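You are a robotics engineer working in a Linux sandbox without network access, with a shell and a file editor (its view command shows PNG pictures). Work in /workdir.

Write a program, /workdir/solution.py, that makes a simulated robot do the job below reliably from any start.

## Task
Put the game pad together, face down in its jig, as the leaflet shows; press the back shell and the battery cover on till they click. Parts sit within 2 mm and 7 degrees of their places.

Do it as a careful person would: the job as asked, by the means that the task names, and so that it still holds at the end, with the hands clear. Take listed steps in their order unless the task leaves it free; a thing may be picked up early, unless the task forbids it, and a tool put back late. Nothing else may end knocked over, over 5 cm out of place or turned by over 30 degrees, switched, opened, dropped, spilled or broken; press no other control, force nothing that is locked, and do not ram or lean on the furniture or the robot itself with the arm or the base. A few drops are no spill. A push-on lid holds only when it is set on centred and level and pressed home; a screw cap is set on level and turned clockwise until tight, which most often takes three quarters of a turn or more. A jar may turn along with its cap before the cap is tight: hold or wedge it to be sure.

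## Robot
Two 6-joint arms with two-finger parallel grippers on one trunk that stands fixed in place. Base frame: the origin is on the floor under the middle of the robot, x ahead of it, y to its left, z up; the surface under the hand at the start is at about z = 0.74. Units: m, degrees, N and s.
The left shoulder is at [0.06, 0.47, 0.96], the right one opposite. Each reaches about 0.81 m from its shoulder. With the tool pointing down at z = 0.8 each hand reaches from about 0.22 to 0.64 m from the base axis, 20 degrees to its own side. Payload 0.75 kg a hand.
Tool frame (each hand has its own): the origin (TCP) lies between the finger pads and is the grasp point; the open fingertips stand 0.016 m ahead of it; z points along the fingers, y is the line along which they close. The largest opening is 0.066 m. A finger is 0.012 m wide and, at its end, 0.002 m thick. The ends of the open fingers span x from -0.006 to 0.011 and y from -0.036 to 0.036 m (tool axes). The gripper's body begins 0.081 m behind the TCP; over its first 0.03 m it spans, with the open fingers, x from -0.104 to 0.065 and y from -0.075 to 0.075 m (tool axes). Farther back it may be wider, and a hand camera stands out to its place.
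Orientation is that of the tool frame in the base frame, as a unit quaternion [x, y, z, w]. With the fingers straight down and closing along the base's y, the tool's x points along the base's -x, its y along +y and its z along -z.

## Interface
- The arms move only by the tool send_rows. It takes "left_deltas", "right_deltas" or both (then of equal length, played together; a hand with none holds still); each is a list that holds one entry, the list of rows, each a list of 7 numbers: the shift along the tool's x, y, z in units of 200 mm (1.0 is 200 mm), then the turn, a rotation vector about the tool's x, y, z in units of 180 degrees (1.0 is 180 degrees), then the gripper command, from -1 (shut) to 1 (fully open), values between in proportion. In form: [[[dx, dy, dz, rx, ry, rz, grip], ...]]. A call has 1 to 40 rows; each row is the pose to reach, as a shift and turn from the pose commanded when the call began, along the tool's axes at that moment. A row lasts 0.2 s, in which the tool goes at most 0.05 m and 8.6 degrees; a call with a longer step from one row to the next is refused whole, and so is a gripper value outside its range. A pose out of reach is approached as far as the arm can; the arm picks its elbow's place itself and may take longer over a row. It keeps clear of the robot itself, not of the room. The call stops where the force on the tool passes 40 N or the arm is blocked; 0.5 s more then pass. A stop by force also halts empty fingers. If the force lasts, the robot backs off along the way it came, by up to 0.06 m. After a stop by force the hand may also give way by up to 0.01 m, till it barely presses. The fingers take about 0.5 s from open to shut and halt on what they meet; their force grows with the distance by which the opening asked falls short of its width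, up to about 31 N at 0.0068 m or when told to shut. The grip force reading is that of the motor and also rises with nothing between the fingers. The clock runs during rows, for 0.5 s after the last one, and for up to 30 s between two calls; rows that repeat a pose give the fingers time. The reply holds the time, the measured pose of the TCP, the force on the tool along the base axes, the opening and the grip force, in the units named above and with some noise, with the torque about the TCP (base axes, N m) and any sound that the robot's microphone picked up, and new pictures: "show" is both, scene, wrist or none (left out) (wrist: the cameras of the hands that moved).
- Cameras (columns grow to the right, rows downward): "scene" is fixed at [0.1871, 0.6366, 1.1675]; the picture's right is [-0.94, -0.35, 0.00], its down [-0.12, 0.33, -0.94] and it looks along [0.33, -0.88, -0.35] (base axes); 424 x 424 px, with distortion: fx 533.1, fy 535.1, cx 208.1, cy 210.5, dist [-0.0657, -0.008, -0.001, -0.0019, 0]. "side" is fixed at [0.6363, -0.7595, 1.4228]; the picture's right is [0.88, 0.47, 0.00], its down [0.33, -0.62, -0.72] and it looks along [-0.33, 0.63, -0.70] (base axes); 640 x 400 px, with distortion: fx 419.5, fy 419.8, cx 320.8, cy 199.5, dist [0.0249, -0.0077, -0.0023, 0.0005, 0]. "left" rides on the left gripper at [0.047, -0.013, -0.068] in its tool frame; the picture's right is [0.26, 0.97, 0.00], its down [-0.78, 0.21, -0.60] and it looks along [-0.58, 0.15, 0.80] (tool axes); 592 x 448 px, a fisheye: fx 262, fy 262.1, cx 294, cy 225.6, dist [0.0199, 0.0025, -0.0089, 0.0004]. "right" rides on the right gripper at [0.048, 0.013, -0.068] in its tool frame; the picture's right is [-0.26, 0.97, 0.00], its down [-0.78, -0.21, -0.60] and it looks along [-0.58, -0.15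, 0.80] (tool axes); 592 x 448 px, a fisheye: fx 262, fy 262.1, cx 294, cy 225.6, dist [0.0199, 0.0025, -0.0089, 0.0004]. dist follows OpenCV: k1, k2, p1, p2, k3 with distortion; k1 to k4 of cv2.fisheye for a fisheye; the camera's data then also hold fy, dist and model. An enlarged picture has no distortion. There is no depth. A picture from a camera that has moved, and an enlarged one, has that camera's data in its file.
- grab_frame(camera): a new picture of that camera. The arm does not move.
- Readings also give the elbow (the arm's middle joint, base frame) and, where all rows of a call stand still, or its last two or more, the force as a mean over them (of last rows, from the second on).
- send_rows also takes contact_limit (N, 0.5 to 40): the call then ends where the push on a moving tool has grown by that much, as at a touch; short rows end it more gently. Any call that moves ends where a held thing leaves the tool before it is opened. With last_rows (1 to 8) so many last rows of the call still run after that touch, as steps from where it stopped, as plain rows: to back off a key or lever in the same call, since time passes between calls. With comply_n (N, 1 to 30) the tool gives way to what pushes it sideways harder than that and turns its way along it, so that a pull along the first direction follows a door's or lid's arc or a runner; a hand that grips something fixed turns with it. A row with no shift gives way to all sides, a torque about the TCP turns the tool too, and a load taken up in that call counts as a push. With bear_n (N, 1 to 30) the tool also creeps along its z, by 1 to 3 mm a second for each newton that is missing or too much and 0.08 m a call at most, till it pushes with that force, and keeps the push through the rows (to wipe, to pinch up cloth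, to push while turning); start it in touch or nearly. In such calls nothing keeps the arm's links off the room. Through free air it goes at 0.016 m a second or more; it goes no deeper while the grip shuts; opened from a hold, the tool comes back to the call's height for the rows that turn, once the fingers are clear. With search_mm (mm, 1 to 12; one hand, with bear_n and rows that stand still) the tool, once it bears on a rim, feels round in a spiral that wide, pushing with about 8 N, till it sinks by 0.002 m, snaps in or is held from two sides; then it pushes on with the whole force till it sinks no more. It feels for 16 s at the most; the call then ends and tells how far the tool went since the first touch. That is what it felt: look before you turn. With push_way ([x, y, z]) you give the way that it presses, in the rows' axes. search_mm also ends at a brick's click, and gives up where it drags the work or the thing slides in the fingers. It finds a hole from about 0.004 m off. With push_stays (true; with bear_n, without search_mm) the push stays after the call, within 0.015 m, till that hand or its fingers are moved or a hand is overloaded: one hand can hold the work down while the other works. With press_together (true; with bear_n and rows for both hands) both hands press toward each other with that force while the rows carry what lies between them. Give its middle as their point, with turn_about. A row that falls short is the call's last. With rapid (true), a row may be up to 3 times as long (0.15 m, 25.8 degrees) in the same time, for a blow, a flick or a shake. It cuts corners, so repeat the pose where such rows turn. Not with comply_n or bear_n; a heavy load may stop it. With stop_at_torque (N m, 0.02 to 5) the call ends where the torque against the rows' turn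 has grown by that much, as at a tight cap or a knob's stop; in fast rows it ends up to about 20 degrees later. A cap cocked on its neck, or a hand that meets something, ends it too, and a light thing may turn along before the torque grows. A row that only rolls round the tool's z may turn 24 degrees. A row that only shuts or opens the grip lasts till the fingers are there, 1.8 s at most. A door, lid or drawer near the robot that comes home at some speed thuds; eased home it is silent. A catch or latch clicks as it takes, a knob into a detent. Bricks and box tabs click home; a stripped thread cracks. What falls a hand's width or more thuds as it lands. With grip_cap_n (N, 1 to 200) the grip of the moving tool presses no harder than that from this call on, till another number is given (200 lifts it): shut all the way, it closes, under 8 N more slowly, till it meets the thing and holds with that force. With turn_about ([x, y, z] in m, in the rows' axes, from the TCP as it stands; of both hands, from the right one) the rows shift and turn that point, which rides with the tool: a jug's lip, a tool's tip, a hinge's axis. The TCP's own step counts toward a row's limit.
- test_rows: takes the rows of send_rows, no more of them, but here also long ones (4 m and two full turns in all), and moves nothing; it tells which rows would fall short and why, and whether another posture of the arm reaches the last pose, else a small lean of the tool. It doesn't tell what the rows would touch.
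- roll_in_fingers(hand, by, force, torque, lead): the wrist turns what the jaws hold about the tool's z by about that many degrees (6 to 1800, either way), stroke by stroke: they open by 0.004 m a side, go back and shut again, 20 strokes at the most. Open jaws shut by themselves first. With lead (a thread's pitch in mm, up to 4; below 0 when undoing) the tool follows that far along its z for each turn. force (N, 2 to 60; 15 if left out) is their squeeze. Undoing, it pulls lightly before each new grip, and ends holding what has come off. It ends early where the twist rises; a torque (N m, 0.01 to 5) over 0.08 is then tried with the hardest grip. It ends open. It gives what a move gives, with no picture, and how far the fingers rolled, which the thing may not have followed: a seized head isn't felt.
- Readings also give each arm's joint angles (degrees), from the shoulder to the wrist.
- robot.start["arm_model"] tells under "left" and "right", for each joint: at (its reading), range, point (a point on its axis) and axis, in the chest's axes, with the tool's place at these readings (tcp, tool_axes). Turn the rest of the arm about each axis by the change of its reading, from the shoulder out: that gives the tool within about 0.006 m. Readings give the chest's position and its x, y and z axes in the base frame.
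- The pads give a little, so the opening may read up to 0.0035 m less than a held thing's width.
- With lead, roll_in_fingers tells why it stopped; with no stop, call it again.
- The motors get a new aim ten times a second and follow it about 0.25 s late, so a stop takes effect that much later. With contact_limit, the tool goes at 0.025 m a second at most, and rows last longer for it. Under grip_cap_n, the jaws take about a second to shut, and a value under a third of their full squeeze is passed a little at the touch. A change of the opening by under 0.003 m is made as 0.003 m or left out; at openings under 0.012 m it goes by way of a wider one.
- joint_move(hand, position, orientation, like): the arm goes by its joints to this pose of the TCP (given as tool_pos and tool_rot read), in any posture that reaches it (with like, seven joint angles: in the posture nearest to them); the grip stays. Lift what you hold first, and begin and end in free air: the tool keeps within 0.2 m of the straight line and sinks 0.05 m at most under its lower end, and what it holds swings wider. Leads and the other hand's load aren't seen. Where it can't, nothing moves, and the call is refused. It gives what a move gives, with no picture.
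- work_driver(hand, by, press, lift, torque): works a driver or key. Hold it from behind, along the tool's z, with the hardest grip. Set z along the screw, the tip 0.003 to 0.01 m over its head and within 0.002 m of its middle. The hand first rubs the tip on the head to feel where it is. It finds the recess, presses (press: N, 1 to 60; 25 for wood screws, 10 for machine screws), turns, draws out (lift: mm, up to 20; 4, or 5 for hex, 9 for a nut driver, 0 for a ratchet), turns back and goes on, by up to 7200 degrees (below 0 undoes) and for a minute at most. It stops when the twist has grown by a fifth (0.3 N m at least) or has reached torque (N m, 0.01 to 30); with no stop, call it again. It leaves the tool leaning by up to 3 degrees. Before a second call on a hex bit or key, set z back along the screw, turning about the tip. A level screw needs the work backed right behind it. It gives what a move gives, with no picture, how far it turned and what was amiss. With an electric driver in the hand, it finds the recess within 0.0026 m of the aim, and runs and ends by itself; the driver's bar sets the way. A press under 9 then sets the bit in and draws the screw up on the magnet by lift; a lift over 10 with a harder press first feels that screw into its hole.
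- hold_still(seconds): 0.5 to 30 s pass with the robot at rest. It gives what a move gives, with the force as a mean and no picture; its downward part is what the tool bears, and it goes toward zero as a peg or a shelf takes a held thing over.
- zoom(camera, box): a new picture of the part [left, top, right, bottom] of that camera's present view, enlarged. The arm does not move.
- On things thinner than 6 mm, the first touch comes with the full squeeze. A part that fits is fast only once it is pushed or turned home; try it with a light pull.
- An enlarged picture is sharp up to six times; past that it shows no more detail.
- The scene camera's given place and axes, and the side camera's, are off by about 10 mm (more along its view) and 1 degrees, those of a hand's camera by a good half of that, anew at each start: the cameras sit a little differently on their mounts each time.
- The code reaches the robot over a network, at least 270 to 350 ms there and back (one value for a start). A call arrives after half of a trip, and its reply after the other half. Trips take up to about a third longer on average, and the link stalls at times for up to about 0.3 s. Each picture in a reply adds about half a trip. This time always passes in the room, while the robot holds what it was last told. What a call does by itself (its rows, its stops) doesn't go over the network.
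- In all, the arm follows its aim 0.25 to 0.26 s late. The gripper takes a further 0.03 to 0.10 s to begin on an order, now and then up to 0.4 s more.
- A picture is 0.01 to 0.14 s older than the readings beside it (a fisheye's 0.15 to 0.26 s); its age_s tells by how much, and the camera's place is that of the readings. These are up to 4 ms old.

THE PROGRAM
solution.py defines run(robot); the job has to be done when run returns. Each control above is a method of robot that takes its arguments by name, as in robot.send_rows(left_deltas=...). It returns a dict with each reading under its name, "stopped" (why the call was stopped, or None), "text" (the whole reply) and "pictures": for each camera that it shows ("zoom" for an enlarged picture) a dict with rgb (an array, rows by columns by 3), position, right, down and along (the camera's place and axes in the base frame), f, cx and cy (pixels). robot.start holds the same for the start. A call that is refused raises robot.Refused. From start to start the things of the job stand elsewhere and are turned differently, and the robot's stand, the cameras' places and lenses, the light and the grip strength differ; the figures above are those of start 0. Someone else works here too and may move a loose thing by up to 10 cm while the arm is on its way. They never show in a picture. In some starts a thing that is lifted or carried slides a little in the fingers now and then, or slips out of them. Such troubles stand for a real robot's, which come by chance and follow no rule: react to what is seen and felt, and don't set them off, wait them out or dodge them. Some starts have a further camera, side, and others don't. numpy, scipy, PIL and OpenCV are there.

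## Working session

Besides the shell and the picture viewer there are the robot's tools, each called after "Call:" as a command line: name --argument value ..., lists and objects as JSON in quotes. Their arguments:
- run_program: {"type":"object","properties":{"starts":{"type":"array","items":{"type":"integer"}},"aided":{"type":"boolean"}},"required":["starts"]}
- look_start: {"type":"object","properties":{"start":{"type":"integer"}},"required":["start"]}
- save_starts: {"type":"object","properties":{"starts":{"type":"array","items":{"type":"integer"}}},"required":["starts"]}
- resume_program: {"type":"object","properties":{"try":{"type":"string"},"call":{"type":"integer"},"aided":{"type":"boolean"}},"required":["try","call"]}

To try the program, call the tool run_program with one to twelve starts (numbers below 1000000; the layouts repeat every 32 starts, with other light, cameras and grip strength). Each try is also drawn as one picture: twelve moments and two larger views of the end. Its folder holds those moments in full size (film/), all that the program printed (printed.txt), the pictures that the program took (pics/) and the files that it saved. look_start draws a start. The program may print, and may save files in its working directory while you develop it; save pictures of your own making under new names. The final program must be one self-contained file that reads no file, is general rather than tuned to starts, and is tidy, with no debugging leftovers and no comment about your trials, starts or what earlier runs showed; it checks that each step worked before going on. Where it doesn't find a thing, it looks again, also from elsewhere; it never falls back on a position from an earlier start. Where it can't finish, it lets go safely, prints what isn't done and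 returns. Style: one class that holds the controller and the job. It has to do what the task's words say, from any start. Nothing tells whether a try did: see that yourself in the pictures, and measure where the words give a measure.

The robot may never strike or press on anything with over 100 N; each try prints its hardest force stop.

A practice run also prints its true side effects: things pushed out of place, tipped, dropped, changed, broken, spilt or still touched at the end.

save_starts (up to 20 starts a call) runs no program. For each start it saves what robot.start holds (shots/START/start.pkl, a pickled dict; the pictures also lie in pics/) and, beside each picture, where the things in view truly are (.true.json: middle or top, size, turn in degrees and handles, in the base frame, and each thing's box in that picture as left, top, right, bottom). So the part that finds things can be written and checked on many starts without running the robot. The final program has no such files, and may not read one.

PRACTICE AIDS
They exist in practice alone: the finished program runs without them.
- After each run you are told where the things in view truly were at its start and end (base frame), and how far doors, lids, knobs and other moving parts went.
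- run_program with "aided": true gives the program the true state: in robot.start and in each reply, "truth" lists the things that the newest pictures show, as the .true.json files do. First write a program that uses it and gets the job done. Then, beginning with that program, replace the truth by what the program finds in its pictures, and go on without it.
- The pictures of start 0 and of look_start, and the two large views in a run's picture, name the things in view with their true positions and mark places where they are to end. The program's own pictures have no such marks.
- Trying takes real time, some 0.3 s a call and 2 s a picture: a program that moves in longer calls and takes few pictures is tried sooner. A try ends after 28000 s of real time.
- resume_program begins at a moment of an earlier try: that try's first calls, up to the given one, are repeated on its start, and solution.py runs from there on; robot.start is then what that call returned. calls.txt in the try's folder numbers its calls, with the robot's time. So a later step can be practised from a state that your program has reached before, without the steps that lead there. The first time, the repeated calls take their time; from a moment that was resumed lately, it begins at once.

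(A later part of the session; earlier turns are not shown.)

```bash
cd /workdir && sed -n 1145,1175p core.py; cat dev.py; cat plain.py; cat sab.py; cat sm.sh; cat lb.sh; cat ck.py; ls; ls runs
```

```text
    # ------------------------------------------------------------------------ finding a part

    def easiest_hand(self, point, tilt, arms):
        """The arm and hand pose that reach a point most easily, with about that tilt."""
        options = [(arm, downward(point, heading, leaning), ((leaning - tilt) / 15) ** 2 + (arm is not self.busy))
                   for arm in arms for heading in range(-90, 91, 15) for leaning in range(0, 45, 5)]
        return min(options, key=lambda option: self.strain(*option[:2]) + option[2])[:2]

    def search_pose(self, view, part):
        """Fit a part that may have fallen and may lie in any way near its supposed place."""
        shape, points = part.shape, surface(part.shape, part.pose)
        place = flat(*(points.min(0) + points.max(0))[:2] / 2, points[:, 2].min(), np.degrees(np.arctan2(*part.pose[1::-1, 0])))
        uneven = self.ground_map(part)[self.footprint(apply(part.pose, self.corners(shape, 8)))].max() > 2
        doubt = spread(4, 4, 4, 10, 12) if uneven else spread(4, 4, 1, 1.5, 12)
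        results = [self.sight(view, part, place @ flat(yaw=yaw) @ posture, carry_spread(doubt, posture))
                   for posture in postures(shape)[:3 if part.kind in TOPPLING else 1]
                   for yaw in range(0, 360, 30 if shape.size[0] < 20 and 45 < lean(posture) < 135 else 90)]
        return max(results, key=lambda result: (result.good, result.support))

    def examine(self, part, task, again):
        """Go to a part that was seen from afar and find its exact pose. Returns whether it is there.

        A place that is examined again is seen from another side, and a fair match will do.
        """
        plan = self.plan(part, task) if lean(part.pose) < TOPPLED and not again else None
        arm, hand = (plan.arm, part.pose @ plan.grip.hand) if plan else self.easiest_hand(part.pose[:3, 3], 10, self.arms)
        if not np.isfinite(self.strain(arm, hand)):
            return False
        self.clear_way(arm)
        arm.grip = FULL_OPENING
        lift = self.needed_lift(self.ground_map(part), hand, FULL_OPENING, FULL_OPENING) + 15
import sys,pickle,time,os
sys.path.insert(0,'/workdir')
from core import *
import core
np.set_printoptions(linewidth=200,suppress=True,precision=2)
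def overlay(s,view,shape,placed,obstacles,txt=''):
    im=(255*(view.rgb/255.)**.75).astype(np.uint8).copy()
    P,uv,n,ty=s.visible_edges(view,shape,placed,obstacles)
    for u in uv: cv2.circle(im,tuple((u*16).astype(int).tolist()),12,(255,0,0),-1,cv2.LINE_AA,4)
    cv2.putText(im,txt,(4,585),0,.55,(255,0,255),2)
    return im
class Dev(GamePadAssembler):
    def __init__(s,robot):
        s.out=open('log.txt','w'); s.nfit=0; s.fits=[]; s.t=0; os.makedirs('f',exist_ok=True); s.views=[]; s.npic=0
        super().__init__(robot)
    def log(s,*a): print(f'{s.t:6.1f}',*a,file=s.out,flush=True)
    def read(s,arm,reply): s.t=reply['time_s']; s.reply=reply; super().read(arm,reply)
    def photograph(s,arm,points=None):
        v=super().photograph(arm,points); v.n=s.npic; s.npic+=1
        s.views.append(Record(arm=arm.name,q=v.q,opening=v.opening,lens=v.lens,n=v.n)); return v
    def send(s,arm,aims,**o):
        r=super().send(arm,aims,**o)
        if r['stopped']: s.log('STOP',r['stopped'])
        if 'bear_n' in o: s.log('BEAR',o['bear_n'],r[arm.name+'_ft_force'],r.get(arm.name+'_mean force'),s.hand_pose(arm)[:3,3],'aim',arm.aim[:3,3]-s.forward(arm,arm.q)[0][:3,3])
        snd=[l for l in r['text'].split('\n') if not l.startswith(('left','right','chest','time_s','stops so far')) and l.strip()]
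        if snd: s.log('TEXT',snd)
        return r
    def move(s,arm,*w,**k):
        r=super().move(arm,*w,**k); h=s.hand_pose(arm); d=difference(w[-1],h)
        s.log('  mv',arm.name[0],w[-1][:3,3].round(0),'err',h[:3,3]-w[-1][:3,3],np.degrees(d[3:]),'F',r[arm.name+'_ft_force'],'rch',int(s.reach(arm,h)))
        return r
    def fit(s,view,shape,colour,guess,cov,obstacles=(),turns=(0,)):
        r=super().fit(view,shape,colour,guess,cov,obstacles,turns); d=difference(guess,r.pose)
        name=([k for k,v in SHAPES.items() if v is shape]+['fingers'])[0]
        s.log(f'fit{s.nfit} v{view.n}',name,f'm{r.match:.2f} t{r.tone:.2f}','d',d[:3],np.degrees(d[3:]))
        cv2.imwrite(f'f/{s.nfit:03d}.jpg',overlay(s,view,shape,r.pose,obstacles,f'{s.nfit} {name} m{r.match:.2f} t{r.tone:.2f}')[...,::-1])
        s.fits.append(Record(n=view.n,name=name,colour=colour,guess=guess,cov=cov,obstacles=obstacles,turns=turns,r=r,camera=s.camera_pose(view.arm,view.q))); s.nfit+=1
        return r
    def solve_calibration(s):
        super().solve_calibration()
        res=np.array([difference(s.shell.pose,s.camera_pose(a,q)@x) for a,q,x in s.sightings]); res[:,3:]*=57.3
        s.log('cal',s.shell.pose[:3,3],'rms',np.sqrt((res**2).mean(0)))
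    def dump(s):
        st={k:v for k,v in s.robot.start.items()}
        pickle.dump(dict(start=st,arms=s.arms,views=s.views,fits=s.fits,shell=s.shell,parts=s.parts,table=s.table,clutter=s.clutter,mat=s.mat,extra=getattr(s,'extra',None)),open('dump.pkl','wb'))
def restore(run):
    import glob
    D=pickle.load(open(glob.glob(f'/workdir/runs/{run}*/dump.pkl')[0],'rb'))
    s=GamePadAssembler(Record(start=D['start'])); s.arms=D['arms']; s.shell=D['shell']; s.parts=D['parts']; s.table=D['table']; s.clutter=D['clutter']; s.mat=D.get('mat')
    for v in D['views']: v.arm=s.arms[v.arm=='right']; v.rgb=v.lens['rgb'].astype(np.float32)
    return s,Record(**D)
def fmt(p):
    return f'[{p[0,3]:.1f} {p[1,3]:.1f} {p[2,3]:.1f} y{np.degrees(np.arctan2(p[1,0],p[0,0])):.1f} t{np.degrees(np.arccos(min(1,p[2,2]))):.1f}]'
def _plan(s,part,task):
    t=time.time(); p=GamePadAssembler.plan(s,part,task)
    if p is None: s.log('PLAN none',part.kind,fmt(part.pose)); return p
    h=p.grip.hand
    s.log('PLAN',part.kind,fmt(part.pose),p.arm.name,f'c{p.cost:.1f} w{p.grip.width} l{p.grip.level} tilt{180-lean(h):.0f} off',h[:2,3].round(0),'spare '+fmt(p.spare) if p.spare is not None else ''); return p
Dev.plan=_plan
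def _wrap(name,show):
    def f(s,*a,**k):
        r=getattr(GamePadAssembler,name)(s,*a,**k); s.log(name.upper(),*show(s,r,*a)); return r
    setattr(Dev,name,f)
DEG=np.array([1,1,1,57.3,57.3,57.3])
def _held(s,arm,part,margin=5):
    h0=arm.held; r=GamePadAssembler.sight_held(s,arm,part,margin)
    s.log('HELD',r is not None,round(arm.opening,1),'chg',difference(np.eye(4),arm.held@inv(h0))*DEG,fmt(inv(s.shell.pose)@part.pose)); return r
Dev.sight_held=_held
def _creep(s,arm,goal,point,joints,touching=False,stir=0,drift=(0,0)):
    r=GamePadAssembler.creep(s,arm,goal,point,joints,touching,stir,drift); h=s.hand_pose(arm)
    s.log('PROBE' if touching else '  cr',len(joints),apply(h@inv(goal),point)-point,np.degrees(difference(goal,h)[3:]),f'stir{stir} {np.array(drift)}' if stir else ''); return r
Dev.creep=_creep
_wrap('seating',lambda s,r,*a:(False,) if r is None else (True,difference(np.eye(4),r)*DEG))
_wrap('set_grip',lambda s,r,arm,o:(o,'->',arm.opening,s.reply[arm.name+'_grip_force']))
_wrap('insert',lambda s,r,*a:(r is not None,))
_wrap('best_seat',lambda s,r,*a:(None if r is None else fmt(r),))
_wrap('pick_up',lambda s,r,*a:(r,))
_wrap('examine',lambda s,r,p,*t:(r,fmt(p.pose)))
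_wrap('search_pose',lambda s,r,*a:(r.good,fmt(r.pose),round(r.match,2),round(r.support)))
_wrap('unknown_parts',lambda s,r,*a:[p.kind[:8]+str(p.pose[:3,3].round().astype(int))+f'{p.doubt:.1f}' for p in r if p.doubt<3 or len(a[1])==1])
_wrap('lay_down',lambda s,r,*a:())
_wrap('press',lambda s,r,*a:(r.name,a[1]))
class Calls:
    def __init__(s,robot,n=0): s.r=robot; s.n=n; s.start=robot.start; s.Refused=robot.Refused
    def __getattr__(s,k):
        f=getattr(s.r,k)
        def g(**a): s.n+=1; return f(**a)
        return g
STATE=['arms','table','shell','parts','fitted','sightings','clutter','mat','busy']
def checkpoint(s,i):
    pickle.dump(dict(start=s.robot.start,n=s.robot.n,state={k:getattr(s,k) for k in STATE}),open(f'ck{i}.pkl','wb'))
    s.log('=====',i,STEPS[i].kind if i<len(STEPS) else 'end','call',s.robot.n)
def resumed(robot,run,i):
    import glob
    D=pickle.load(open(glob.glob(f'/workdir/runs/{run}*/ck{i}.pkl')[0],'rb'))
    r=Calls(robot,D['n']); r.start=D['start']; s=Dev(r); s.__dict__.update(D['state']); s.t=robot.start['time_s']
    for p in [s.shell,*s.parts,*s.fitted]: p.shape=SHAPES[KINDS[p.kind][0]]
    return s
def full(robot,run=None,first=0,last=12):
    s=resumed(robot,run,first) if run else Dev(Calls(robot))
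    try:
        if not run:
            s.prepare()
            if LEAF: leaflet(s)
        for i in range(first,last):
            checkpoint(s,i); s.install(STEPS[i])
        checkpoint(s,last)
        print('done',s.t)
    except RuntimeError as e: print('FAILED',e,s.t)
    else:
        for a in s.arms: s.withdraw(a)
    finally: s.dump()

LEAF=False
def leaflet(s):
    arm=s.arms[1]; c=s.shell.pose[:3,3]
    s.travel(arm,downward(c+(30,-20,190),0,45),130)
    P=c+np.array([(x,y,z) for y in (-220,180) for x,z in ((185,0),(300,230))])
    v=s.photograph(arm,P); cv2.imwrite('leaf.jpg',v.lens['rgb'][...,::-1])
    P=c+np.array([(x,y,z) for y in (-220,-20) for x,z in ((185,0),(250,130))])
    v=s.photograph(arm,P); cv2.imwrite('leaf2.jpg',v.lens['rgb'][...,::-1])
    P=c+np.array([(x,y,z) for y in (-20,180) for x,z in ((185,0),(250,130))])
    v=s.photograph(arm,P); cv2.imwrite('leaf3.jpg',v.lens['rgb'][...,::-1])

def sabotage(plan):
    """plan: {step index: (share of the way, tilt change, height)}; drops the part once on its way to the seat."""
    done=set()
    def insert(s,arm,part,task):
        i=len(s.fitted)
        if i in plan and i not in done:
            done.add(i); where,tilt,height=plan[i]
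            h=s.hand_pose(arm); seat=s.best_seat(arm,part,task)
            g=s.base_of(task).pose@seat@inv(arm.held)
            if where is not None: h=g.copy(); h[:2,3]=apply(s.shell.pose,np.array([*where,0.]))[:2]
            h[2,3]=s.table+height
            if tilt is not None:
                az,turn=s.bearings(arm,h); h=downward(h[:3,3],np.degrees(az+turn),tilt)
            s.travel(arm,h); arm.grip=min(66,arm.width+12); s.send(arm,[arm.aim]*4); s.set_grip(arm,0); s.log('TEXT dropped',part.kind)
            part.pose=s.hand_pose(arm)@arm.held; part.pose=flat(*part.pose[:3,3],np.degrees(np.arctan2(*part.pose[1::-1,0])))
            return None
        r=GamePadAssembler.insert(s,arm,part,task); s.log('INSERT',r is not None); return r
    Dev.insert=insert
import sys
sys.path.insert(0,'/workdir')
from dev import *
def run(robot):
    full(robot)
import sys
sys.path.insert(0,'/workdir')
from dev import *
def run(robot):
    k=int(abs(robot.start['left_tool_pos'][1])*10000+abs(robot.start['right_tool_pos'][0])*10000)%2
    print('variant',k)
    sabotage([{0:(None,-25,45),1:(None,-25,45),2:(None,-25,45),3:((5,8),None,45),4:((-10,12),-20,45),6:((-10,5),None,45),8:((15,12),None,45),9:((20,15),None,45),10:((35,5),None,55),11:((-30,5),None,60)},
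              {0:((10,5),None,45),1:((20,5),-20,45),2:((0,36),None,45),4:(None,-30,60),5:((45,0),None,45),7:((25,-25),None,45),8:((-10,-35),None,45),9:((0,-45),None,45),10:((0,-30),None,55),11:((5,-22),None,60)}][k])
    full(robot)
for r in runs/$1*; do echo -n "#### $r $(tail -1 $r/printed.txt | cut -c1-100)"; sed -n '/=====/,$p' $r/log.txt | grep -v "stops so far: ., the hardest at .. N'.$" | grep -E "=====|False|TEXT|PRESS|SEARCH_POSE|spare|none|None|SEATING|PROBE" | awk '/=====/{printf " |%s ",substr($4,1,4);r=0;next} /PROBE.*stir/{printf "s";next} /PROBE/{printf "p";next} /heard: snap/{printf "*";next} /PRESS/{printf ($4=="None"?"t":"P");next} /spare/{if(!r)printf "R";r=1;next} /SEATING True/{printf ".";next} {printf " <%s>",substr($0,1,70)}' | tr -s ' '; echo; done
sed -n "/===== ${2:-0}/,\$p" runs/$1/log.txt | grep -E "=====|TEXT|PLAN|EXAMINE|SEARCH|UNKNOWN|PICK_UP|INSERT|LAY_DOWN|PRESS" | grep -v "stops so far" | sed -E 's/(orange|cream) b(utton)?/B/g; s/direction key|start strip//; s/ off \[[^]]*\]//; s/SEARCH_POSE/SP/; s/UNKNOWN_PARTS/UP/; s/EXAMINE/EX/; s/\.[0-9]//g' | awk '{t=$1;$1=""} /PLAN/&&!/None|none|spare/{next} /=====/{printf "\n%s%s\n",t,$0;next} {printf "%s;",substr($0,1,100)}' | tr -s ' '; echo
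from dev import *
import glob
def load(run,i):
    D=pickle.load(open(glob.glob(f'/workdir/runs/{run}/ck{i}.pkl')[0],'rb'))
    s=GamePadAssembler(Record(start=D['start'])); s.__dict__.update(D['state'])
    for p in [s.shell,*s.parts,*s.fitted]: p.shape=SHAPES[KINDS[p.kind][0]]
    return s
__pycache__
bundle.py
ck.py
cmpv.py
col.py
core.py
dev.py
e1.py
ed.py
fm.py
lb.sh
lg.sh
lib0.py
mont.py
old
pics
plain.py
reach.py
reg.py
runs
sab.py
shots
sm.sh
solution.py
st1.py
start0
t1.py
t10.py
t11.py
t11b.py
t12.py
t13.py
t14.py
t2.py
t3.py
t4.py
t5.py
t6.py
t7.py
t8.py
t9.py
tru.py
two.py
027_start0
027_start14
027_start15
027_start2
027_start3
027_start33
027_start38
027_start4
027_start44
027_start5
027_start7
027_start8
028_start14
028_start3
028_start33
028_start34
028_start4
028_start41
028_start42
028_start43
028_start45
028_start47
028_start7
028_start8
029_start34
030_start14
030_start3
030_start33
030_start34
030_start37
030_start38
030_start39
030_start4
030_start40
030_start41
030_start42
030_start43
034_start10
034_start11
034_start12
034_start13
034_start3
034_start39
034_start46
034_start47
```

```bash
cd /workdir && cp core.py old/core_035.py && cp plain.py solution.py && rm -rf runs/027_* && python -c "import solution" && df -h . | tail -1
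```

```text
/dev/vda        252G   11G   71G  13% /
```

Call:
run_program --starts '[3,33,40,39,64,66,69,70,73,74,76,79]'

```text
start 3: the program ran to its end; ended at 976 s after 396 calls; force stops 0; side effects: none; picture: runs/035_start3/film.png
truly, at the start (base frame, m): orange pad button middle [0.588, 0.037, 0.746], turned 149.0 degrees; cream pad button middle [0.671, -0.364, 0.746], turned -62.0 degrees; cream pad button middle [0.351, -0.114, 0.746], turned -8.0 degrees; orange pad button middle [0.422, -0.236, 0.746], turned -84.0 degrees; direction key middle [0.403, 0.134, 0.746], turned 104.0 degrees; start key strip middle [0.602, -0.138, 0.745], turned -158.0 degrees; contact rubber middle [0.501, 0.185, 0.756], turned -78.0 degrees; contact rubber middle [0.518, 0.111, 0.756], turned -78.0 degrees; pad circuit board middle [0.569, 0.161, 0.758], turned -78.0 degrees; battery pack middle [0.403, -0.3, 0.744], turned 35.0 degrees; back shell middle [0.537, -0.281, 0.749], turned 4.0 degrees; battery cover middle [0.412, 0.056, 0.746], turned 126.0 degrees; front shell middle [0.525, -0.1, 0.759], turned -90.0 degrees; alcohol bottle middle [0.425, -0.482, 0.783], turned -80.0 degrees; polish bottle middle [0.35, -0.482, 0.776], turned -95.0 degrees; swab tube middle [0.505, -0.481, 0.783], turned -85.0 degrees
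truly, at the end (base frame, m): orange pad button middle [0.513, -0.142, 0.753], turned 179.0 degrees; cream pad button middle [0.525, -0.154, 0.753], turned -3.0 degrees; cream pad button middle [0.537, -0.142, 0.753], turned 44.0 degrees; orange pad button middle [0.525, -0.13, 0.753], turned -98.0 degrees; direction key middle [0.525, -0.058, 0.753], turned 90.0 degrees; start key strip middle [0.519, -0.1, 0.753], turned -91.0 degrees; contact rubber middle [0.525, -0.058, 0.761], turned 0.0 degrees; contact rubber middle [0.525, -0.142, 0.761], turned -90.0 degrees; pad circuit board middle [0.525, -0.1, 0.766], turned -90.0 degrees; battery pack middle [0.525, -0.1, 0.778], turned 90.0 degrees; back shell middle [0.525, -0.1, 0.768], turned 90.0 degrees; battery cover middle [0.525, -0.1, 0.779], turned 90.0 degrees; polish bottle middle [0.35, -0.482, 0.776], turned -95.0 degrees; yellow lead middle [0.422, 0.381, 0.743]; alcohol bottle middle [0.425, -0.482, 0.783], turned -80.0 degrees; swab tube middle [0.505, -0.481, 0.783], turned -85.0 degrees
done 967.6

start 33: the program ran to its end; ended at 966 s after 400 calls; force stops 0; side effects: none; picture: runs/035_start33/film.png
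truly, at the start (base frame, m): orange pad button middle [0.426, -0.303, 0.746], turned 79.0 degrees; cream pad button middle [0.382, -0.089, 0.746], turned 119.0 degrees; cream pad button middle [0.407, -0.209, 0.746], turned -23.0 degrees; orange pad button middle [0.683, -0.296, 0.746], turned 16.0 degrees; direction key middle [0.467, 0.002, 0.746], turned -24.0 degrees; start key strip middle [0.579, -0.268, 0.745], turned -152.0 degrees; contact rubber middle [0.532, 0.175, 0.756], turned -83.0 degrees; contact rubber middle [0.541, 0.099, 0.756], turned -83.0 degrees; pad circuit board middle [0.597, 0.144, 0.758], turned -83.0 degrees; battery pack middle [0.487, -0.076, 0.744], turned 93.0 degrees; back shell middle [0.485, -0.207, 0.749], turned 90.0 degrees; battery cover middle [0.587, -0.357, 0.746], turned -32.0 degrees; polish bottle middle [0.4, -0.482, 0.776], turned -95.0 degrees; alcohol bottle middle [0.475, -0.482, 0.783], turned -80.0 degrees; swab tube middle [0.555, -0.481, 0.783], turned -85.0 degrees; front shell middle [0.575, -0.1, 0.759], turned -90.0 degrees
truly, at the end (base frame, m): orange pad button middle [0.575, -0.13, 0.753], turned 124.0 degrees; cream pad button middle [0.587, -0.142, 0.753], turned 105.0 degrees; cream pad button middle [0.575, -0.154, 0.753], turned 63.0 degrees; orange pad button middle [0.564, -0.142, 0.753], turned 75.0 degrees; direction key middle [0.575, -0.058, 0.753], turned 0.0 degrees; start key strip middle [0.569, -0.1, 0.753], turned -90.0 degrees; contact rubber middle [0.575, -0.058, 0.761], turned -180.0 degrees; contact rubber middle [0.575, -0.142, 0.761], turned 90.0 degrees; pad circuit board middle [0.575, -0.1, 0.766], turned -90.0 degrees; battery pack middle [0.575, -0.1, 0.778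], turned 90.0 degrees; back shell middle [0.575, -0.1, 0.768], turned 90.0 degrees; battery cover middle [0.575, -0.1, 0.779], turned -90.0 degrees; polish bottle middle [0.4, -0.482, 0.776], turned -95.0 degrees; yellow lead middle [0.472, 0.381, 0.743]; alcohol bottle middle [0.475, -0.482, 0.783], turned -80.0 degrees; swab tube middle [0.555, -0.481, 0.783], turned -85.0 degrees
done 957.4

start 40: the program ran to its end; ended at 903 s after 360 calls; force stops 0; side effects: none; picture: runs/035_start40/film.png
truly, at the start (base frame, m): orange pad button middle [0.519, -0.125, 0.746], turned 160.0 degrees; cream pad button middle [0.551, -0.171, 0.746], turned -175.0 degrees; cream pad button middle [0.433, 0.012, 0.746], turned -153.0 degrees; orange pad button middle [0.482, 0.152, 0.746], turned 76.0 degrees; direction key middle [0.444, -0.065, 0.746], turned -105.0 degrees; start key strip middle [0.349, 0.017, 0.745], turned 78.0 degrees; contact rubber middle [0.552, 0.254, 0.756], turned -93.0 degrees; contact rubber middle [0.549, 0.178, 0.756], turned -93.0 degrees; pad circuit board middle [0.611, 0.213, 0.758], turned -93.0 degrees; battery pack middle [0.363, 0.153, 0.744], turned -157.0 degrees; back shell middle [0.616, -0.143, 0.749], turned 91.0 degrees; battery cover middle [0.39, -0.158, 0.746], turned 175.0 degrees; ribbed rest middle [0.581, 0.215, 0.747], turned -93.0 degrees; front shell middle [0.525, 0.0, 0.759], turned -90.0 degrees; yellow lead middle [0.422, 0.481, 0.743]; yellow plug middle [0.534, 0.447, 0.746], turned -90.0 degrees
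truly, at the end (base frame, m): orange pad button middle [0.513, -0.041, 0.753], turned 174.0 degrees; cream pad button middle [0.525, -0.054, 0.753], turned -171.0 degrees; cream pad button middle [0.537, -0.042, 0.753], turned -139.0 degrees; orange pad button middle [0.525, -0.03, 0.753], turned 120.0 degrees; direction key middle [0.525, 0.042, 0.753], turned -90.0 degrees; start key strip middle [0.519, 0.0, 0.753], turned 90.0 degrees; contact rubber middle [0.525, 0.042, 0.761], turned -180.0 degrees; contact rubber middle [0.525, -0.042, 0.761], turned -90.0 degrees; pad circuit board middle [0.525, 0.001, 0.766], turned -90.0 degrees; battery pack middle [0.525, 0.0, 0.778], turned 90.0 degrees; back shell middle [0.525, 0.0, 0.768], turned 90.0 degrees; battery cover middle [0.525, 0.0, 0.779], turned -90.0 degrees; polish bottle middle [0.35, -0.382, 0.776], turned -95.0 degrees; alcohol bottle middle [0.425, -0.382, 0.783], turned -80.0 degrees; swab tube middle [0.505, -0.381, 0.783], turned -85.0 degrees; yellow lead middle [0.422, 0.481, 0.743]
done 893.6

start 39: the program ran to its end; ended at 912 s after 386 calls; force stops 0; side effects: none; picture: runs/035_start39/film.png
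truly, at the start (base frame, m): orange pad button middle [0.505, 0.112, 0.746], turned 178.0 degrees; cream pad button middle [0.333, -0.236, 0.746], turned 41.0 degrees; cream pad button middle [0.391, -0.039, 0.746], turned -168.0 degrees; orange pad button middle [0.603, -0.141, 0.746], turned -92.0 degrees; direction key middle [0.398, 0.035, 0.746], turned -11.0 degrees; start key strip middle [0.334, -0.077, 0.745], turned 116.0 degrees; contact rubber middle [0.371, 0.192, 0.756], turned -92.0 degrees; contact rubber middle [0.368, 0.116, 0.756], turned -92.0 degrees; pad circuit board middle [0.43, 0.152, 0.758], turned -92.0 degrees; battery pack middle [0.57, -0.021, 0.744], turned 65.0 degrees; back shell middle [0.403, -0.306, 0.749], turned -13.0 degrees; battery cover middle [0.527, -0.188, 0.746], turned 88.0 degrees; ribbed rest middle [0.4, 0.153, 0.747], turned -92.0 degrees; front shell middle [0.475, -0.05, 0.759], turned -90.0 degrees; yellow plug middle [0.484, 0.397, 0.746], turned -90.0 degrees; yellow lead middle [0.372, 0.431, 0.743]
truly, at the end (base frame, m): orange pad button middle [0.475, -0.08, 0.753], turned -145.0 degrees; cream pad button middle [0.487, -0.092, 0.753], turned 143.0 degrees; cream pad button middle [0.475, -0.104, 0.753], turned -143.0 degrees; orange pad button middle [0.463, -0.092, 0.753], turned -47.0 degrees; direction key middle [0.475, -0.008, 0.753], turned 0.0 degrees; start key strip middle [0.469, -0.05, 0.753], turned 91.0 degrees; contact rubber middle [0.475, -0.092, 0.761], turned -90.0 degrees; contact rubber middle [0.475, -0.008, 0.761], turned 180.0 degrees; pad circuit board middle [0.475, -0.05, 0.766], turned -90.0 degrees; battery pack middle [0.475, -0.05, 0.778], turned 90.0 degrees;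 back shell middle [0.475, -0.05, 0.768], turned 90.0 degrees; battery cover middle [0.475, -0.05, 0.779], turned 90.0 degrees; polish bottle middle [0.3, -0.432, 0.776], turned -95.0 degrees; alcohol bottle middle [0.375, -0.432, 0.783], turned -80.0 degrees; yellow lead middle [0.372, 0.431, 0.743]; swab tube middle [0.455, -0.431, 0.783], turned -85.0 degrees
done 902.7

start 64: the program ran to its end; ended at 800 s after 342 calls; force stops 0; side effects: none; picture: runs/035_start64/film.png
truly, at the start (base frame, m): orange pad button middle [0.443, -0.268, 0.746], turned 130.0 degrees; cream pad button middle [0.396, -0.19, 0.746], turned 77.0 degrees; cream pad button middle [0.342, -0.079, 0.746], turned -178.0 degrees; orange pad button middle [0.392, -0.101, 0.746], turned 5.0 degrees; direction key middle [0.445, -0.337, 0.746], turned -120.0 degrees; start key strip middle [0.298, 0.009, 0.745], turned 23.0 degrees; contact rubber middle [0.492, 0.122, 0.756], turned -117.0 degrees; contact rubber middle [0.457, 0.054, 0.756], turned -117.0 degrees; pad circuit board middle [0.529, 0.06, 0.758], turned -117.0 degrees; battery pack middle [0.362, -0.416, 0.744], turned 24.0 degrees; back shell middle [0.558, -0.349, 0.749], turned 78.0 degrees; battery cover middle [0.345, -0.277, 0.746], turned -60.0 degrees; ribbed rest middle [0.502, 0.074, 0.747], turned -117.0 degrees; front shell middle [0.475, -0.15, 0.759], turned -90.0 degrees; alcohol bottle middle [0.375, -0.532, 0.783], turned -80.0 degrees; swab tube middle [0.455, -0.531, 0.783], turned -85.0 degrees
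truly, at the end (base frame, m): orange pad button middle [0.463, -0.192, 0.753], turned 174.0 degrees; cream pad button middle [0.475, -0.204, 0.753], turned 106.0 degrees; cream pad button middle [0.487, -0.192, 0.753], turned 78.0 degrees; orange pad button middle [0.475, -0.18, 0.753], turned -26.0 degrees; direction key middle [0.475, -0.108, 0.753], turned -90.0 degrees; start key strip middle [0.469, -0.15, 0.753], turned -90.0 degrees; contact rubber middle [0.475, -0.108, 0.761], turned -180.0 degrees; contact rubber middle [0.474, -0.192, 0.761], turned -90.0 degrees; pad circuit board middle [0.475, -0.15, 0.766], turned -90.0 degrees; battery pack middle [0.475, -0.15, 0.778], turned 90.0 degrees; back shell middle [0.475, -0.15, 0.768], turned 90.0 degrees; battery cover middle [0.475, -0.15, 0.779], turned -90.0 degrees; yellow lead middle [0.372, 0.331, 0.743]; yellow plug middle [0.484, 0.297, 0.746], turned -90.0 degrees; polish bottle middle [0.3, -0.532, 0.776], turned -95.0 degrees; yellow plug middle [0.49, 0.363, 0.746], turned -90.0 degrees
done 792.2

start 66: the program ran to its end; ended at 985 s after 401 calls; force stops 0; side effects: none; picture: runs/035_start66/film.png
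truly, at the start (base frame, m): orange pad button middle [0.359, -0.017, 0.746], turned 171.0 degrees; cream pad button middle [0.395, 0.028, 0.746], turned -18.0 degrees; cream pad button middle [0.289, -0.125, 0.746], turned -164.0 degrees; orange pad button middle [0.397, -0.112, 0.746], turned 178.0 degrees; direction key middle [0.342, -0.08, 0.746], turned 138.0 degrees; start key strip middle [0.602, 0.076, 0.745], turned -114.0 degrees; contact rubber middle [0.468, 0.214, 0.756], turned -84.0 degrees; contact rubber middle [0.477, 0.139, 0.756], turned -84.0 degrees; pad circuit board middle [0.533, 0.183, 0.758], turned -84.0 degrees; battery pack middle [0.363, 0.122, 0.744], turned 73.0 degrees; back shell middle [0.402, -0.248, 0.749], turned 169.0 degrees; battery cover middle [0.587, -0.325, 0.746], turned -16.0 degrees; front shell middle [0.475, -0.05, 0.759], turned -90.0 degrees; ribbed rest middle [0.503, 0.18, 0.747], turned -84.0 degrees; alcohol bottle middle [0.375, -0.432, 0.783], turned -80.0 degrees; swab tube middle [0.455, -0.431, 0.783], turned -85.0 degrees
truly, at the end (base frame, m): orange pad button middle [0.463, -0.092, 0.753], turned 164.0 degrees; cream pad button middle [0.487, -0.092, 0.753], turned -1.0 degrees; cream pad button middle [0.475, -0.104, 0.753], turned -129.0 degrees; orange pad button middle [0.475, -0.08, 0.753], turned 148.0 degrees; direction key middle [0.475, -0.008, 0.753], turned 90.0 degrees; start key strip middle [0.469, -0.05, 0.753], turned 91.0 degrees; contact rubber middle [0.475, -0.092, 0.761], turned -90.0 degrees; contact rubber middle [0.475, -0.008, 0.761], turned -180.0 degrees; pad circuit board middle [0.474, -0.05, 0.766], turned -90.0 degrees; battery pack middle [0.474, -0.05,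 0.778], turned 90.0 degrees; back shell middle [0.475, -0.05, 0.768], turned -90.0 degrees; battery cover middle [0.475, -0.05, 0.779], turned 90.0 degrees; polish bottle middle [0.3, -0.432, 0.776], turned -95.0 degrees; alcohol bottle middle [0.375, -0.432, 0.783], turned -80.0 degrees; yellow lead middle [0.372, 0.431, 0.743]; swab tube middle [0.455, -0.431, 0.783], turned -85.0 degrees
done 975.4

start 69: the program ran to its end; ended at 954 s after 379 calls; force stops 0; side effects: none; picture: runs/035_start69/film.png
truly, at the start (base frame, m): orange pad button middle [0.436, 0.048, 0.746], turned -137.0 degrees; cream pad button middle [0.292, -0.162, 0.746], turned -65.0 degrees; cream pad button middle [0.424, -0.38, 0.746], turned 78.0 degrees; orange pad button middle [0.533, -0.123, 0.746], turned -171.0 degrees; direction key middle [0.359, -0.156, 0.746], turned -31.0 degrees; start key strip middle [0.596, -0.129, 0.745], turned -70.0 degrees; contact rubber middle [0.509, 0.171, 0.756], turned -91.0 degrees; contact rubber middle [0.508, 0.095, 0.756], turned -91.0 degrees; pad circuit board middle [0.569, 0.133, 0.758], turned -91.0 degrees; battery pack middle [0.352, -0.002, 0.744], turned 8.0 degrees; back shell middle [0.574, -0.334, 0.749], turned 106.0 degrees; battery cover middle [0.476, -0.279, 0.746], turned -4.0 degrees; front shell middle [0.475, -0.1, 0.759], turned -90.0 degrees; ribbed rest middle [0.539, 0.133, 0.747], turned -91.0 degrees; alcohol bottle middle [0.375, -0.482, 0.783], turned -80.0 degrees; swab tube middle [0.455, -0.481, 0.783], turned -85.0 degrees
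truly, at the end (base frame, m): orange pad button middle [0.475, -0.13, 0.753], turned 163.0 degrees; cream pad button middle [0.487, -0.142, 0.753], turned -19.0 degrees; cream pad button middle [0.475, -0.154, 0.753], turned -176.0 degrees; orange pad button middle [0.463, -0.142, 0.753], turned -125.0 degrees; direction key middle [0.475, -0.058, 0.753], turned 0.0 degrees; start key strip middle [0.469, -0.1, 0.753], turned -90.0 degrees; contact rubber middle [0.475, -0.058, 0.761], turned 180.0 degrees; contact rubber middle [0.475, -0.142, 0.761], turned -90.0 degrees; pad circuit board middle [0.474, -0.1, 0.766], turned -90.0 degrees; battery pack middle [0.475, -0.1, 0.778], turned -90.0 degrees; back shell middle [0.475, -0.1, 0.768], turned -90.0 degrees; battery cover middle [0.475, -0.1, 0.779], turned 90.0 degrees; yellow lead middle [0.372, 0.381, 0.743]; polish bottle middle [0.3, -0.482, 0.776], turned -95.0 degrees; alcohol bottle middle [0.375, -0.482, 0.783], turned -80.0 degrees; yellow plug middle [0.484, 0.347, 0.746], turned -90.0 degrees
done 946.0

start 70: the program ran to its end; ended at 896 s after 364 calls; force stops 0; side effects: none; picture: runs/035_start70/film.png
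truly, at the start (base frame, m): orange pad button middle [0.355, -0.115, 0.746], turned 148.0 degrees; cream pad button middle [0.376, 0.181, 0.746], turned -37.0 degrees; cream pad button middle [0.292, -0.064, 0.746], turned -71.0 degrees; orange pad button middle [0.291, -0.105, 0.746], turned -25.0 degrees; direction key middle [0.342, 0.044, 0.746], turned 159.0 degrees; start key strip middle [0.444, 0.148, 0.745], turned 91.0 degrees; contact rubber middle [0.516, 0.256, 0.756], turned -88.0 degrees; contact rubber middle [0.52, 0.18, 0.756], turned -88.0 degrees; pad circuit board middle [0.579, 0.22, 0.758], turned -88.0 degrees; battery pack middle [0.573, 0.055, 0.744], turned -10.0 degrees; back shell middle [0.492, -0.276, 0.749], turned 152.0 degrees; battery cover middle [0.403, 0.244, 0.746], turned 131.0 degrees; front shell middle [0.475, 0.0, 0.759], turned -90.0 degrees; alcohol bottle middle [0.375, -0.382, 0.783], turned -80.0 degrees; polish bottle middle [0.3, -0.382, 0.776], turned -95.0 degrees; swab tube middle [0.455, -0.381, 0.783], turned -85.0 degrees
truly, at the end (base frame, m): orange pad button middle [0.463, -0.042, 0.753], turned 105.0 degrees; cream pad button middle [0.475, -0.054, 0.753], turned 9.0 degrees; cream pad button middle [0.487, -0.042, 0.753], turned -93.0 degrees; orange pad button middle [0.475, -0.03, 0.753], turned -24.0 degrees; direction key middle [0.475, 0.042, 0.753], turned 90.0 degrees; start key strip middle [0.469, 0.0, 0.753], turned 90.0 degrees; contact rubber middle [0.475, 0.042, 0.761], turned -180.0 degrees; contact rubber middle [0.475, -0.042, 0.761], turned -90.0 degrees; pad circuit board middle [0.475, 0.0, 0.766], turned -90.0 degrees; battery pack middle [0.475, 0.0, 0.778], turned -90.0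 degrees; back shell middle [0.475, 0.0, 0.768], turned -90.0 degrees; battery cover middle [0.475, 0.0, 0.779], turned 90.0 degrees; polish bottle middle [0.3, -0.382, 0.776], turned -95.0 degrees; alcohol bottle middle [0.375, -0.382, 0.783], turned -80.0 degrees; swab tube middle [0.455, -0.381, 0.783], turned -85.0 degrees; yellow lead middle [0.372, 0.481, 0.743]
done 886.8

start 73: the program ran to its end; ended at 872 s after 358 calls; force stops 0; side effects: none; picture: runs/035_start73/film.png
truly, at the start (base frame, m): orange pad button middle [0.342, 0.035, 0.746], turned 94.0 degrees; cream pad button middle [0.401, -0.094, 0.746], turned -21.0 degrees; cream pad button middle [0.325, -0.032, 0.746], turned 127.0 degrees; orange pad button middle [0.351, -0.222, 0.746], turned -109.0 degrees; direction key middle [0.393, -0.176, 0.746], turned 76.0 degrees; start key strip middle [0.37, -0.04, 0.745], turned 47.0 degrees; contact rubber middle [0.502, 0.17, 0.756], turned -86.0 degrees; contact rubber middle [0.507, 0.094, 0.756], turned -86.0 degrees; pad circuit board middle [0.565, 0.136, 0.758], turned -86.0 degrees; battery pack middle [0.378, 0.195, 0.744], turned -38.0 degrees; back shell middle [0.544, -0.264, 0.749], turned 53.0 degrees; battery cover middle [0.578, -0.02, 0.746], turned -140.0 degrees; ribbed rest middle [0.535, 0.134, 0.747], turned -86.0 degrees; front shell middle [0.475, -0.05, 0.759], turned -90.0 degrees; yellow lead middle [0.372, 0.431, 0.743]; yellow plug middle [0.484, 0.397, 0.746], turned -90.0 degrees
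truly, at the end (base frame, m): orange pad button middle [0.475, -0.08, 0.753], turned 46.0 degrees; cream pad button middle [0.475, -0.104, 0.753], turned 2.0 degrees; cream pad button middle [0.487, -0.092, 0.753], turned 157.0 degrees; orange pad button middle [0.463, -0.092, 0.753], turned -109.0 degrees; direction key middle [0.475, -0.008, 0.753], turned 0.0 degrees; start key strip middle [0.469, -0.05, 0.753], turned -90.0 degrees; contact rubber middle [0.475, -0.092, 0.761], turned -90.0 degrees; contact rubber middle [0.475, -0.008, 0.761], turned 180.0 degrees; pad circuit board middle [0.474, -0.05, 0.766], turned -90.0 degrees; battery pack middle [0.475, -0.05, 0.778], turned -90.0 degrees; back shell middle [0.475, -0.05, 0.768], turned 90.0 degrees; battery cover middle [0.475, -0.05, 0.779], turned -90.0 degrees; polish bottle middle [0.3, -0.432, 0.776], turned -95.0 degrees; alcohol bottle middle [0.375, -0.432, 0.783], turned -80.0 degrees; yellow lead middle [0.372, 0.431, 0.743]; swab tube middle [0.455, -0.431, 0.783], turned -85.0 degrees
done 863.1

start 74: the program ran to its end; ended at 862 s after 369 calls; force stops 0; side effects: none; picture: runs/035_start74/film.png
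truly, at the start (base frame, m): orange pad button middle [0.333, -0.306, 0.746], turned -36.0 degrees; cream pad button middle [0.605, -0.249, 0.746], turned -89.0 degrees; cream pad button middle [0.391, -0.373, 0.746], turned -147.0 degrees; orange pad button middle [0.387, -0.091, 0.746], turned 171.0 degrees; direction key middle [0.378, -0.046, 0.746], turned -174.0 degrees; start key strip middle [0.388, -0.289, 0.745], turned 98.0 degrees; contact rubber middle [0.514, 0.162, 0.756], turned -88.0 degrees; contact rubber middle [0.516, 0.086, 0.756], turned -88.0 degrees; pad circuit board middle [0.576, 0.126, 0.758], turned -88.0 degrees; battery pack middle [0.305, 0.054, 0.744], turned -28.0 degrees; back shell middle [0.505, -0.269, 0.749], turned -174.0 degrees; battery cover middle [0.381, 0.07, 0.746], turned -35.0 degrees; front shell middle [0.475, -0.1, 0.759], turned -90.0 degrees; alcohol bottle middle [0.375, -0.482, 0.783], turned -80.0 degrees; polish bottle middle [0.3, -0.482, 0.776], turned -95.0 degrees; swab tube middle [0.455, -0.481, 0.783], turned -85.0 degrees
truly, at the end (base frame, m): orange pad button middle [0.463, -0.142, 0.753], turned -36.0 degrees; cream pad button middle [0.475, -0.154, 0.753], turned -132.0 degrees; cream pad button middle [0.487, -0.142, 0.753], turned -13.0 degrees; orange pad button middle [0.475, -0.13, 0.753], turned 141.0 degrees; direction key middle [0.475, -0.058, 0.753], turned 180.0 degrees; start key strip middle [0.469, -0.1, 0.753], turned 90.0 degrees; contact rubber middle [0.475, -0.058, 0.761], turned -180.0 degrees; contact rubber middle [0.475, -0.142, 0.761], turned -90.0 degrees; pad circuit board middle [0.475, -0.099, 0.766], turned -90.0 degrees; battery pack middle [0.475, -0.1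, 0.778], turned -90.0 degrees; back shell middle [0.475, -0.1, 0.768], turned -90.0 degrees; battery cover middle [0.475, -0.1, 0.779], turned -90.0 degrees; yellow lead middle [0.372, 0.381, 0.743]; polish bottle middle [0.3, -0.482, 0.776], turned -95.0 degrees; alcohol bottle middle [0.375, -0.482, 0.783], turned -80.0 degrees; swab tube middle [0.455, -0.481, 0.783], turned -85.0 degrees
done 853.6

start 76: the program ran to its end; ended at 881 s after 368 calls; force stops 0; side effects: none; picture: runs/035_start76/film.png
truly, at the start (base frame, m): orange pad button middle [0.405, -0.068, 0.746], turned 121.0 degrees; cream pad button middle [0.37, -0.052, 0.746], turned -11.0 degrees; cream pad button middle [0.33, -0.336, 0.746], turned -109.0 degrees; orange pad button middle [0.594, -0.033, 0.746], turned -127.0 degrees; direction key middle [0.332, -0.123, 0.746], turned 66.0 degrees; start key strip middle [0.556, -0.094, 0.745], turned -60.0 degrees; contact rubber middle [0.394, 0.187, 0.756], turned -122.0 degrees; contact rubber middle [0.354, 0.122, 0.756], turned -122.0 degrees; pad circuit board middle [0.426, 0.123, 0.758], turned -122.0 degrees; battery pack middle [0.372, -0.271, 0.744], turned -11.0 degrees; back shell middle [0.53, -0.336, 0.749], turned -54.0 degrees; battery cover middle [0.3, -0.254, 0.746], turned 63.0 degrees; ribbed rest middle [0.4, 0.138, 0.747], turned -122.0 degrees; yellow plug middle [0.484, 0.347, 0.746], turned -90.0 degrees; yellow lead middle [0.372, 0.381, 0.743]; front shell middle [0.475, -0.1, 0.759], turned -90.0 degrees
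truly, at the end (base frame, m): orange pad button middle [0.475, -0.13, 0.753], turned 90.0 degrees; cream pad button middle [0.487, -0.142, 0.753], turned -88.0 degrees; cream pad button middle [0.475, -0.154, 0.753], turned 174.0 degrees; orange pad button middle [0.463, -0.142, 0.753], turned -76.0 degrees; direction key middle [0.475, -0.058, 0.753], turned 0.0 degrees; start key strip middle [0.469, -0.099, 0.753], turned -89.0 degrees; contact rubber middle [0.476, -0.142, 0.761], turned -90.0 degrees; contact rubber middle [0.475, -0.058, 0.761], turned -180.0 degrees; pad circuit board middle [0.475, -0.1, 0.766], turned -90.0 degrees; battery pack middle [0.475, -0.1, 0.778], turned -90.0 degrees; back shell middle [0.475, -0.1, 0.768], turned 90.0 degrees; battery cover middle [0.475, -0.1, 0.779], turned 90.0 degrees; yellow lead middle [0.372, 0.381, 0.743]; polish bottle middle [0.3, -0.482, 0.776], turned -95.0 degrees; alcohol bottle middle [0.375, -0.482, 0.783], turned -80.0 degrees; swab tube middle [0.455, -0.481, 0.783], turned -85.0 degrees
done 872.1

start 79: the program ran to its end; ended at 896 s after 364 calls; force stops 0; side effects: none; picture: runs/035_start79/film.png
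truly, at the start (base frame, m): orange pad button middle [0.561, -0.173, 0.746], turned 59.0 degrees; cream pad button middle [0.405, -0.086, 0.746], turned -166.0 degrees; cream pad button middle [0.573, -0.092, 0.746], turned -138.0 degrees; orange pad button middle [0.546, -0.242, 0.746], turned 14.0 degrees; direction key middle [0.376, -0.274, 0.746], turned 27.0 degrees; start key strip middle [0.45, -0.421, 0.745], turned -110.0 degrees; contact rubber middle [0.491, 0.111, 0.756], turned -81.0 degrees; contact rubber middle [0.503, 0.036, 0.756], turned -81.0 degrees; pad circuit board middle [0.557, 0.083, 0.758], turned -81.0 degrees; battery pack middle [0.354, -0.126, 0.744], turned 31.0 degrees; back shell middle [0.563, -0.366, 0.749], turned -83.0 degrees; battery cover middle [0.452, -0.284, 0.746], turned -85.0 degrees; swab tube middle [0.455, -0.531, 0.783], turned -85.0 degrees; alcohol bottle middle [0.375, -0.532, 0.783], turned -80.0 degrees; contact spray can middle [0.535, -0.53, 0.792], turned -105.0 degrees; ribbed rest middle [0.528, 0.078, 0.747], turned -81.0 degrees
truly, at the end (base frame, m): orange pad button middle [0.463, -0.192, 0.753], turned 102.0 degrees; cream pad button middle [0.487, -0.192, 0.753], turned 117.0 degrees; cream pad button middle [0.475, -0.204, 0.753], turned 176.0 degrees; orange pad button middle [0.475, -0.18, 0.753], turned -2.0 degrees; direction key middle [0.475, -0.108, 0.753], turned 90.0 degrees; start key strip middle [0.469, -0.15, 0.753], turned -90.0 degrees; contact rubber middle [0.475, -0.108, 0.761], turned 0.0 degrees; contact rubber middle [0.474, -0.192, 0.761], turned -90.0 degrees; pad circuit board middle [0.475, -0.15, 0.766], turned -90.0 degrees; battery pack middle [0.475, -0.15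, 0.778], turned 90.0 degrees; back shell middle [0.475, -0.15, 0.768], turned -90.0 degrees; battery cover middle [0.475, -0.15, 0.779], turned -90.0 degrees; yellow lead middle [0.372, 0.331, 0.743]; yellow plug middle [0.484, 0.297, 0.746], turned -90.0 degrees; polish bottle middle [0.3, -0.532, 0.776], turned -95.0 degrees; alcohol bottle middle [0.375, -0.532, 0.783], turned -80.0 degrees
done 888.4
```

```bash
cd /workdir && sh sm.sh 035 | sed -E 's/< *[0-9.]+ SEARCH_POSE True[^>]*>/o/g'
```

```text
#### runs/035_start3 done 967.6 |dire Rp. |star ps. |oran p. |oran Rp. |crea ops. |crea ps. |rubb R < 584.5 SEARCH_POSE False [349.1 19.9 740.5 y-164.5 t0.9] 0.37 -134> < 584.5 EXAMINE False [350.0 20.0 740.4 y15.0 t0.0]>pp. |rubb Rpp. |boar Rpp. |back p.*P. |batt p. |cove ps.*P. |end 
#### runs/035_start33 done 957.4 |dire ps. |star p. |oran p. |oran p. |crea op.pt. |crea ops. |rubb Rpp. |rubb Rpp. |boar Rpp. |back ps.*P. |batt pss. |cove ps.*P. |end 
#### runs/035_start39 done 902.7 |dire p. |star p. |oran ops. |oran p. |crea ops.pt.pt.pt. |crea ops. |rubb p. |rubb Rpps. |boar Rp. |back p.*P. |batt pss. |cove p.*P. |end 
#### runs/035_start40 done 893.6 |dire p. |star p. |oran ps. |oran p. |crea op. |crea ops. |rubb p. |rubb Rpp. |boar Rp. |back p.*P. |batt ps. |cove ps.*P. |end 
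#### runs/035_start64 done 792.2 |dire p. |star ps. |oran p. |oran p. |crea op. |crea op. |rubb Rpp. |rubb ps. |boar Rp. |back p.*P. |batt ps. |cove ps.*P. |end 
#### runs/035_start66 done 975.4 |dire p. |star Rps. |oran p. |oran p. |crea ops.pt.pt.pt. |crea ops. |rubb p. |rubb Rpp. |boar ps. |back p.*P. |batt pss. |cove ps.*P. |end 
#### runs/035_start69 done 946.0 |dire p. |star ps. |oran ps. |oran op. |crea ops. |crea p. |rubb ps. |rubb Rp < 600.3 TEXT ['stopped in row 14 (right hand): the held thing left the > < 600.3 HELD False 0.0 chg [0. 0. 0. 0. 0. 0.] [15.8 -77.1 34.6 y61.5 t> < 600.3 INSERT False> < 604.5 SEARCH_POSE False [397.0 -117.8 740.5 y-30.0 t0.4] 0.5 3> < 604.5 EXAMINE False [398.9 -113.3 740.9 y-28.0 t0.1]>pp. |boar Rps. |back ps.*P. |batt ps. |cove ps.*P. |end 
#### runs/035_start70 done 886.8 |dire p. |star ps. |oran p. |oran < 311.8 PICK_UP False> < 316.5 SEARCH_POSE False [349.2 -117.1 744.8 y-90.0 t80.1] 0.32 -45> < 316.5 EXAMINE False [354.2 -118.9 739.7 y-90.9 t0.4]>p. |crea op.pt. |crea op. |rubb p. |rubb p. |boar p. |back < 621.7 TEXT ['stopped in row 23 (right hand): the held thing left the > < 621.7 HELD False 0.0 chg [-0. 0. 0. -0. -0. -0.] [136.4 15.3 36.8 y> < 621.7 INSERT False> < 626.1 SEARCH_POSE False [483.7 -143.8 742.1 y-157.6 t5.3] 0.83 512> < 626.1 EXAMINE False [489.5 -142.3 740.0 y30.1 t0.1]> op.*P. |batt ps. |cove ps < 825.6 SEATING False>p.*P. |end 
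#### runs/035_start73 done 863.1 |dire p. |star ps. |oran p. |oran p. |crea op. |crea ops. |rubb p. |rubb Rpp. |boar p. |back p.*P. |batt Rpss. |cove op.*P. |end 
#### runs/035_start74 done 853.6 |dire p. |star ps. |oran p. |oran p. |crea ops.pt.pt. |crea ops. |rubb p. |rubb Rpp. |boar ops. |back p.*P. |batt ps.pt. |cove ps.*P. |end 
#### runs/035_start76 done 872.1 |dire op. |star ps. |oran p. |oran ops. |crea op.pt.pt. |crea ops. |rubb ps. |rubb Rpp. |boar Rp.pt. |back p.*P. |batt ps.pt. |cove p.*P. |end 
#### runs/035_start79 done 888.4 |dire p. |star ps. |oran p. |oran p. |crea ops. |crea p. |rubb Rpp. |rubb Rpps. |boar Rpp. |back p.*P. |batt ps. |cove ps.*P. |end 
```

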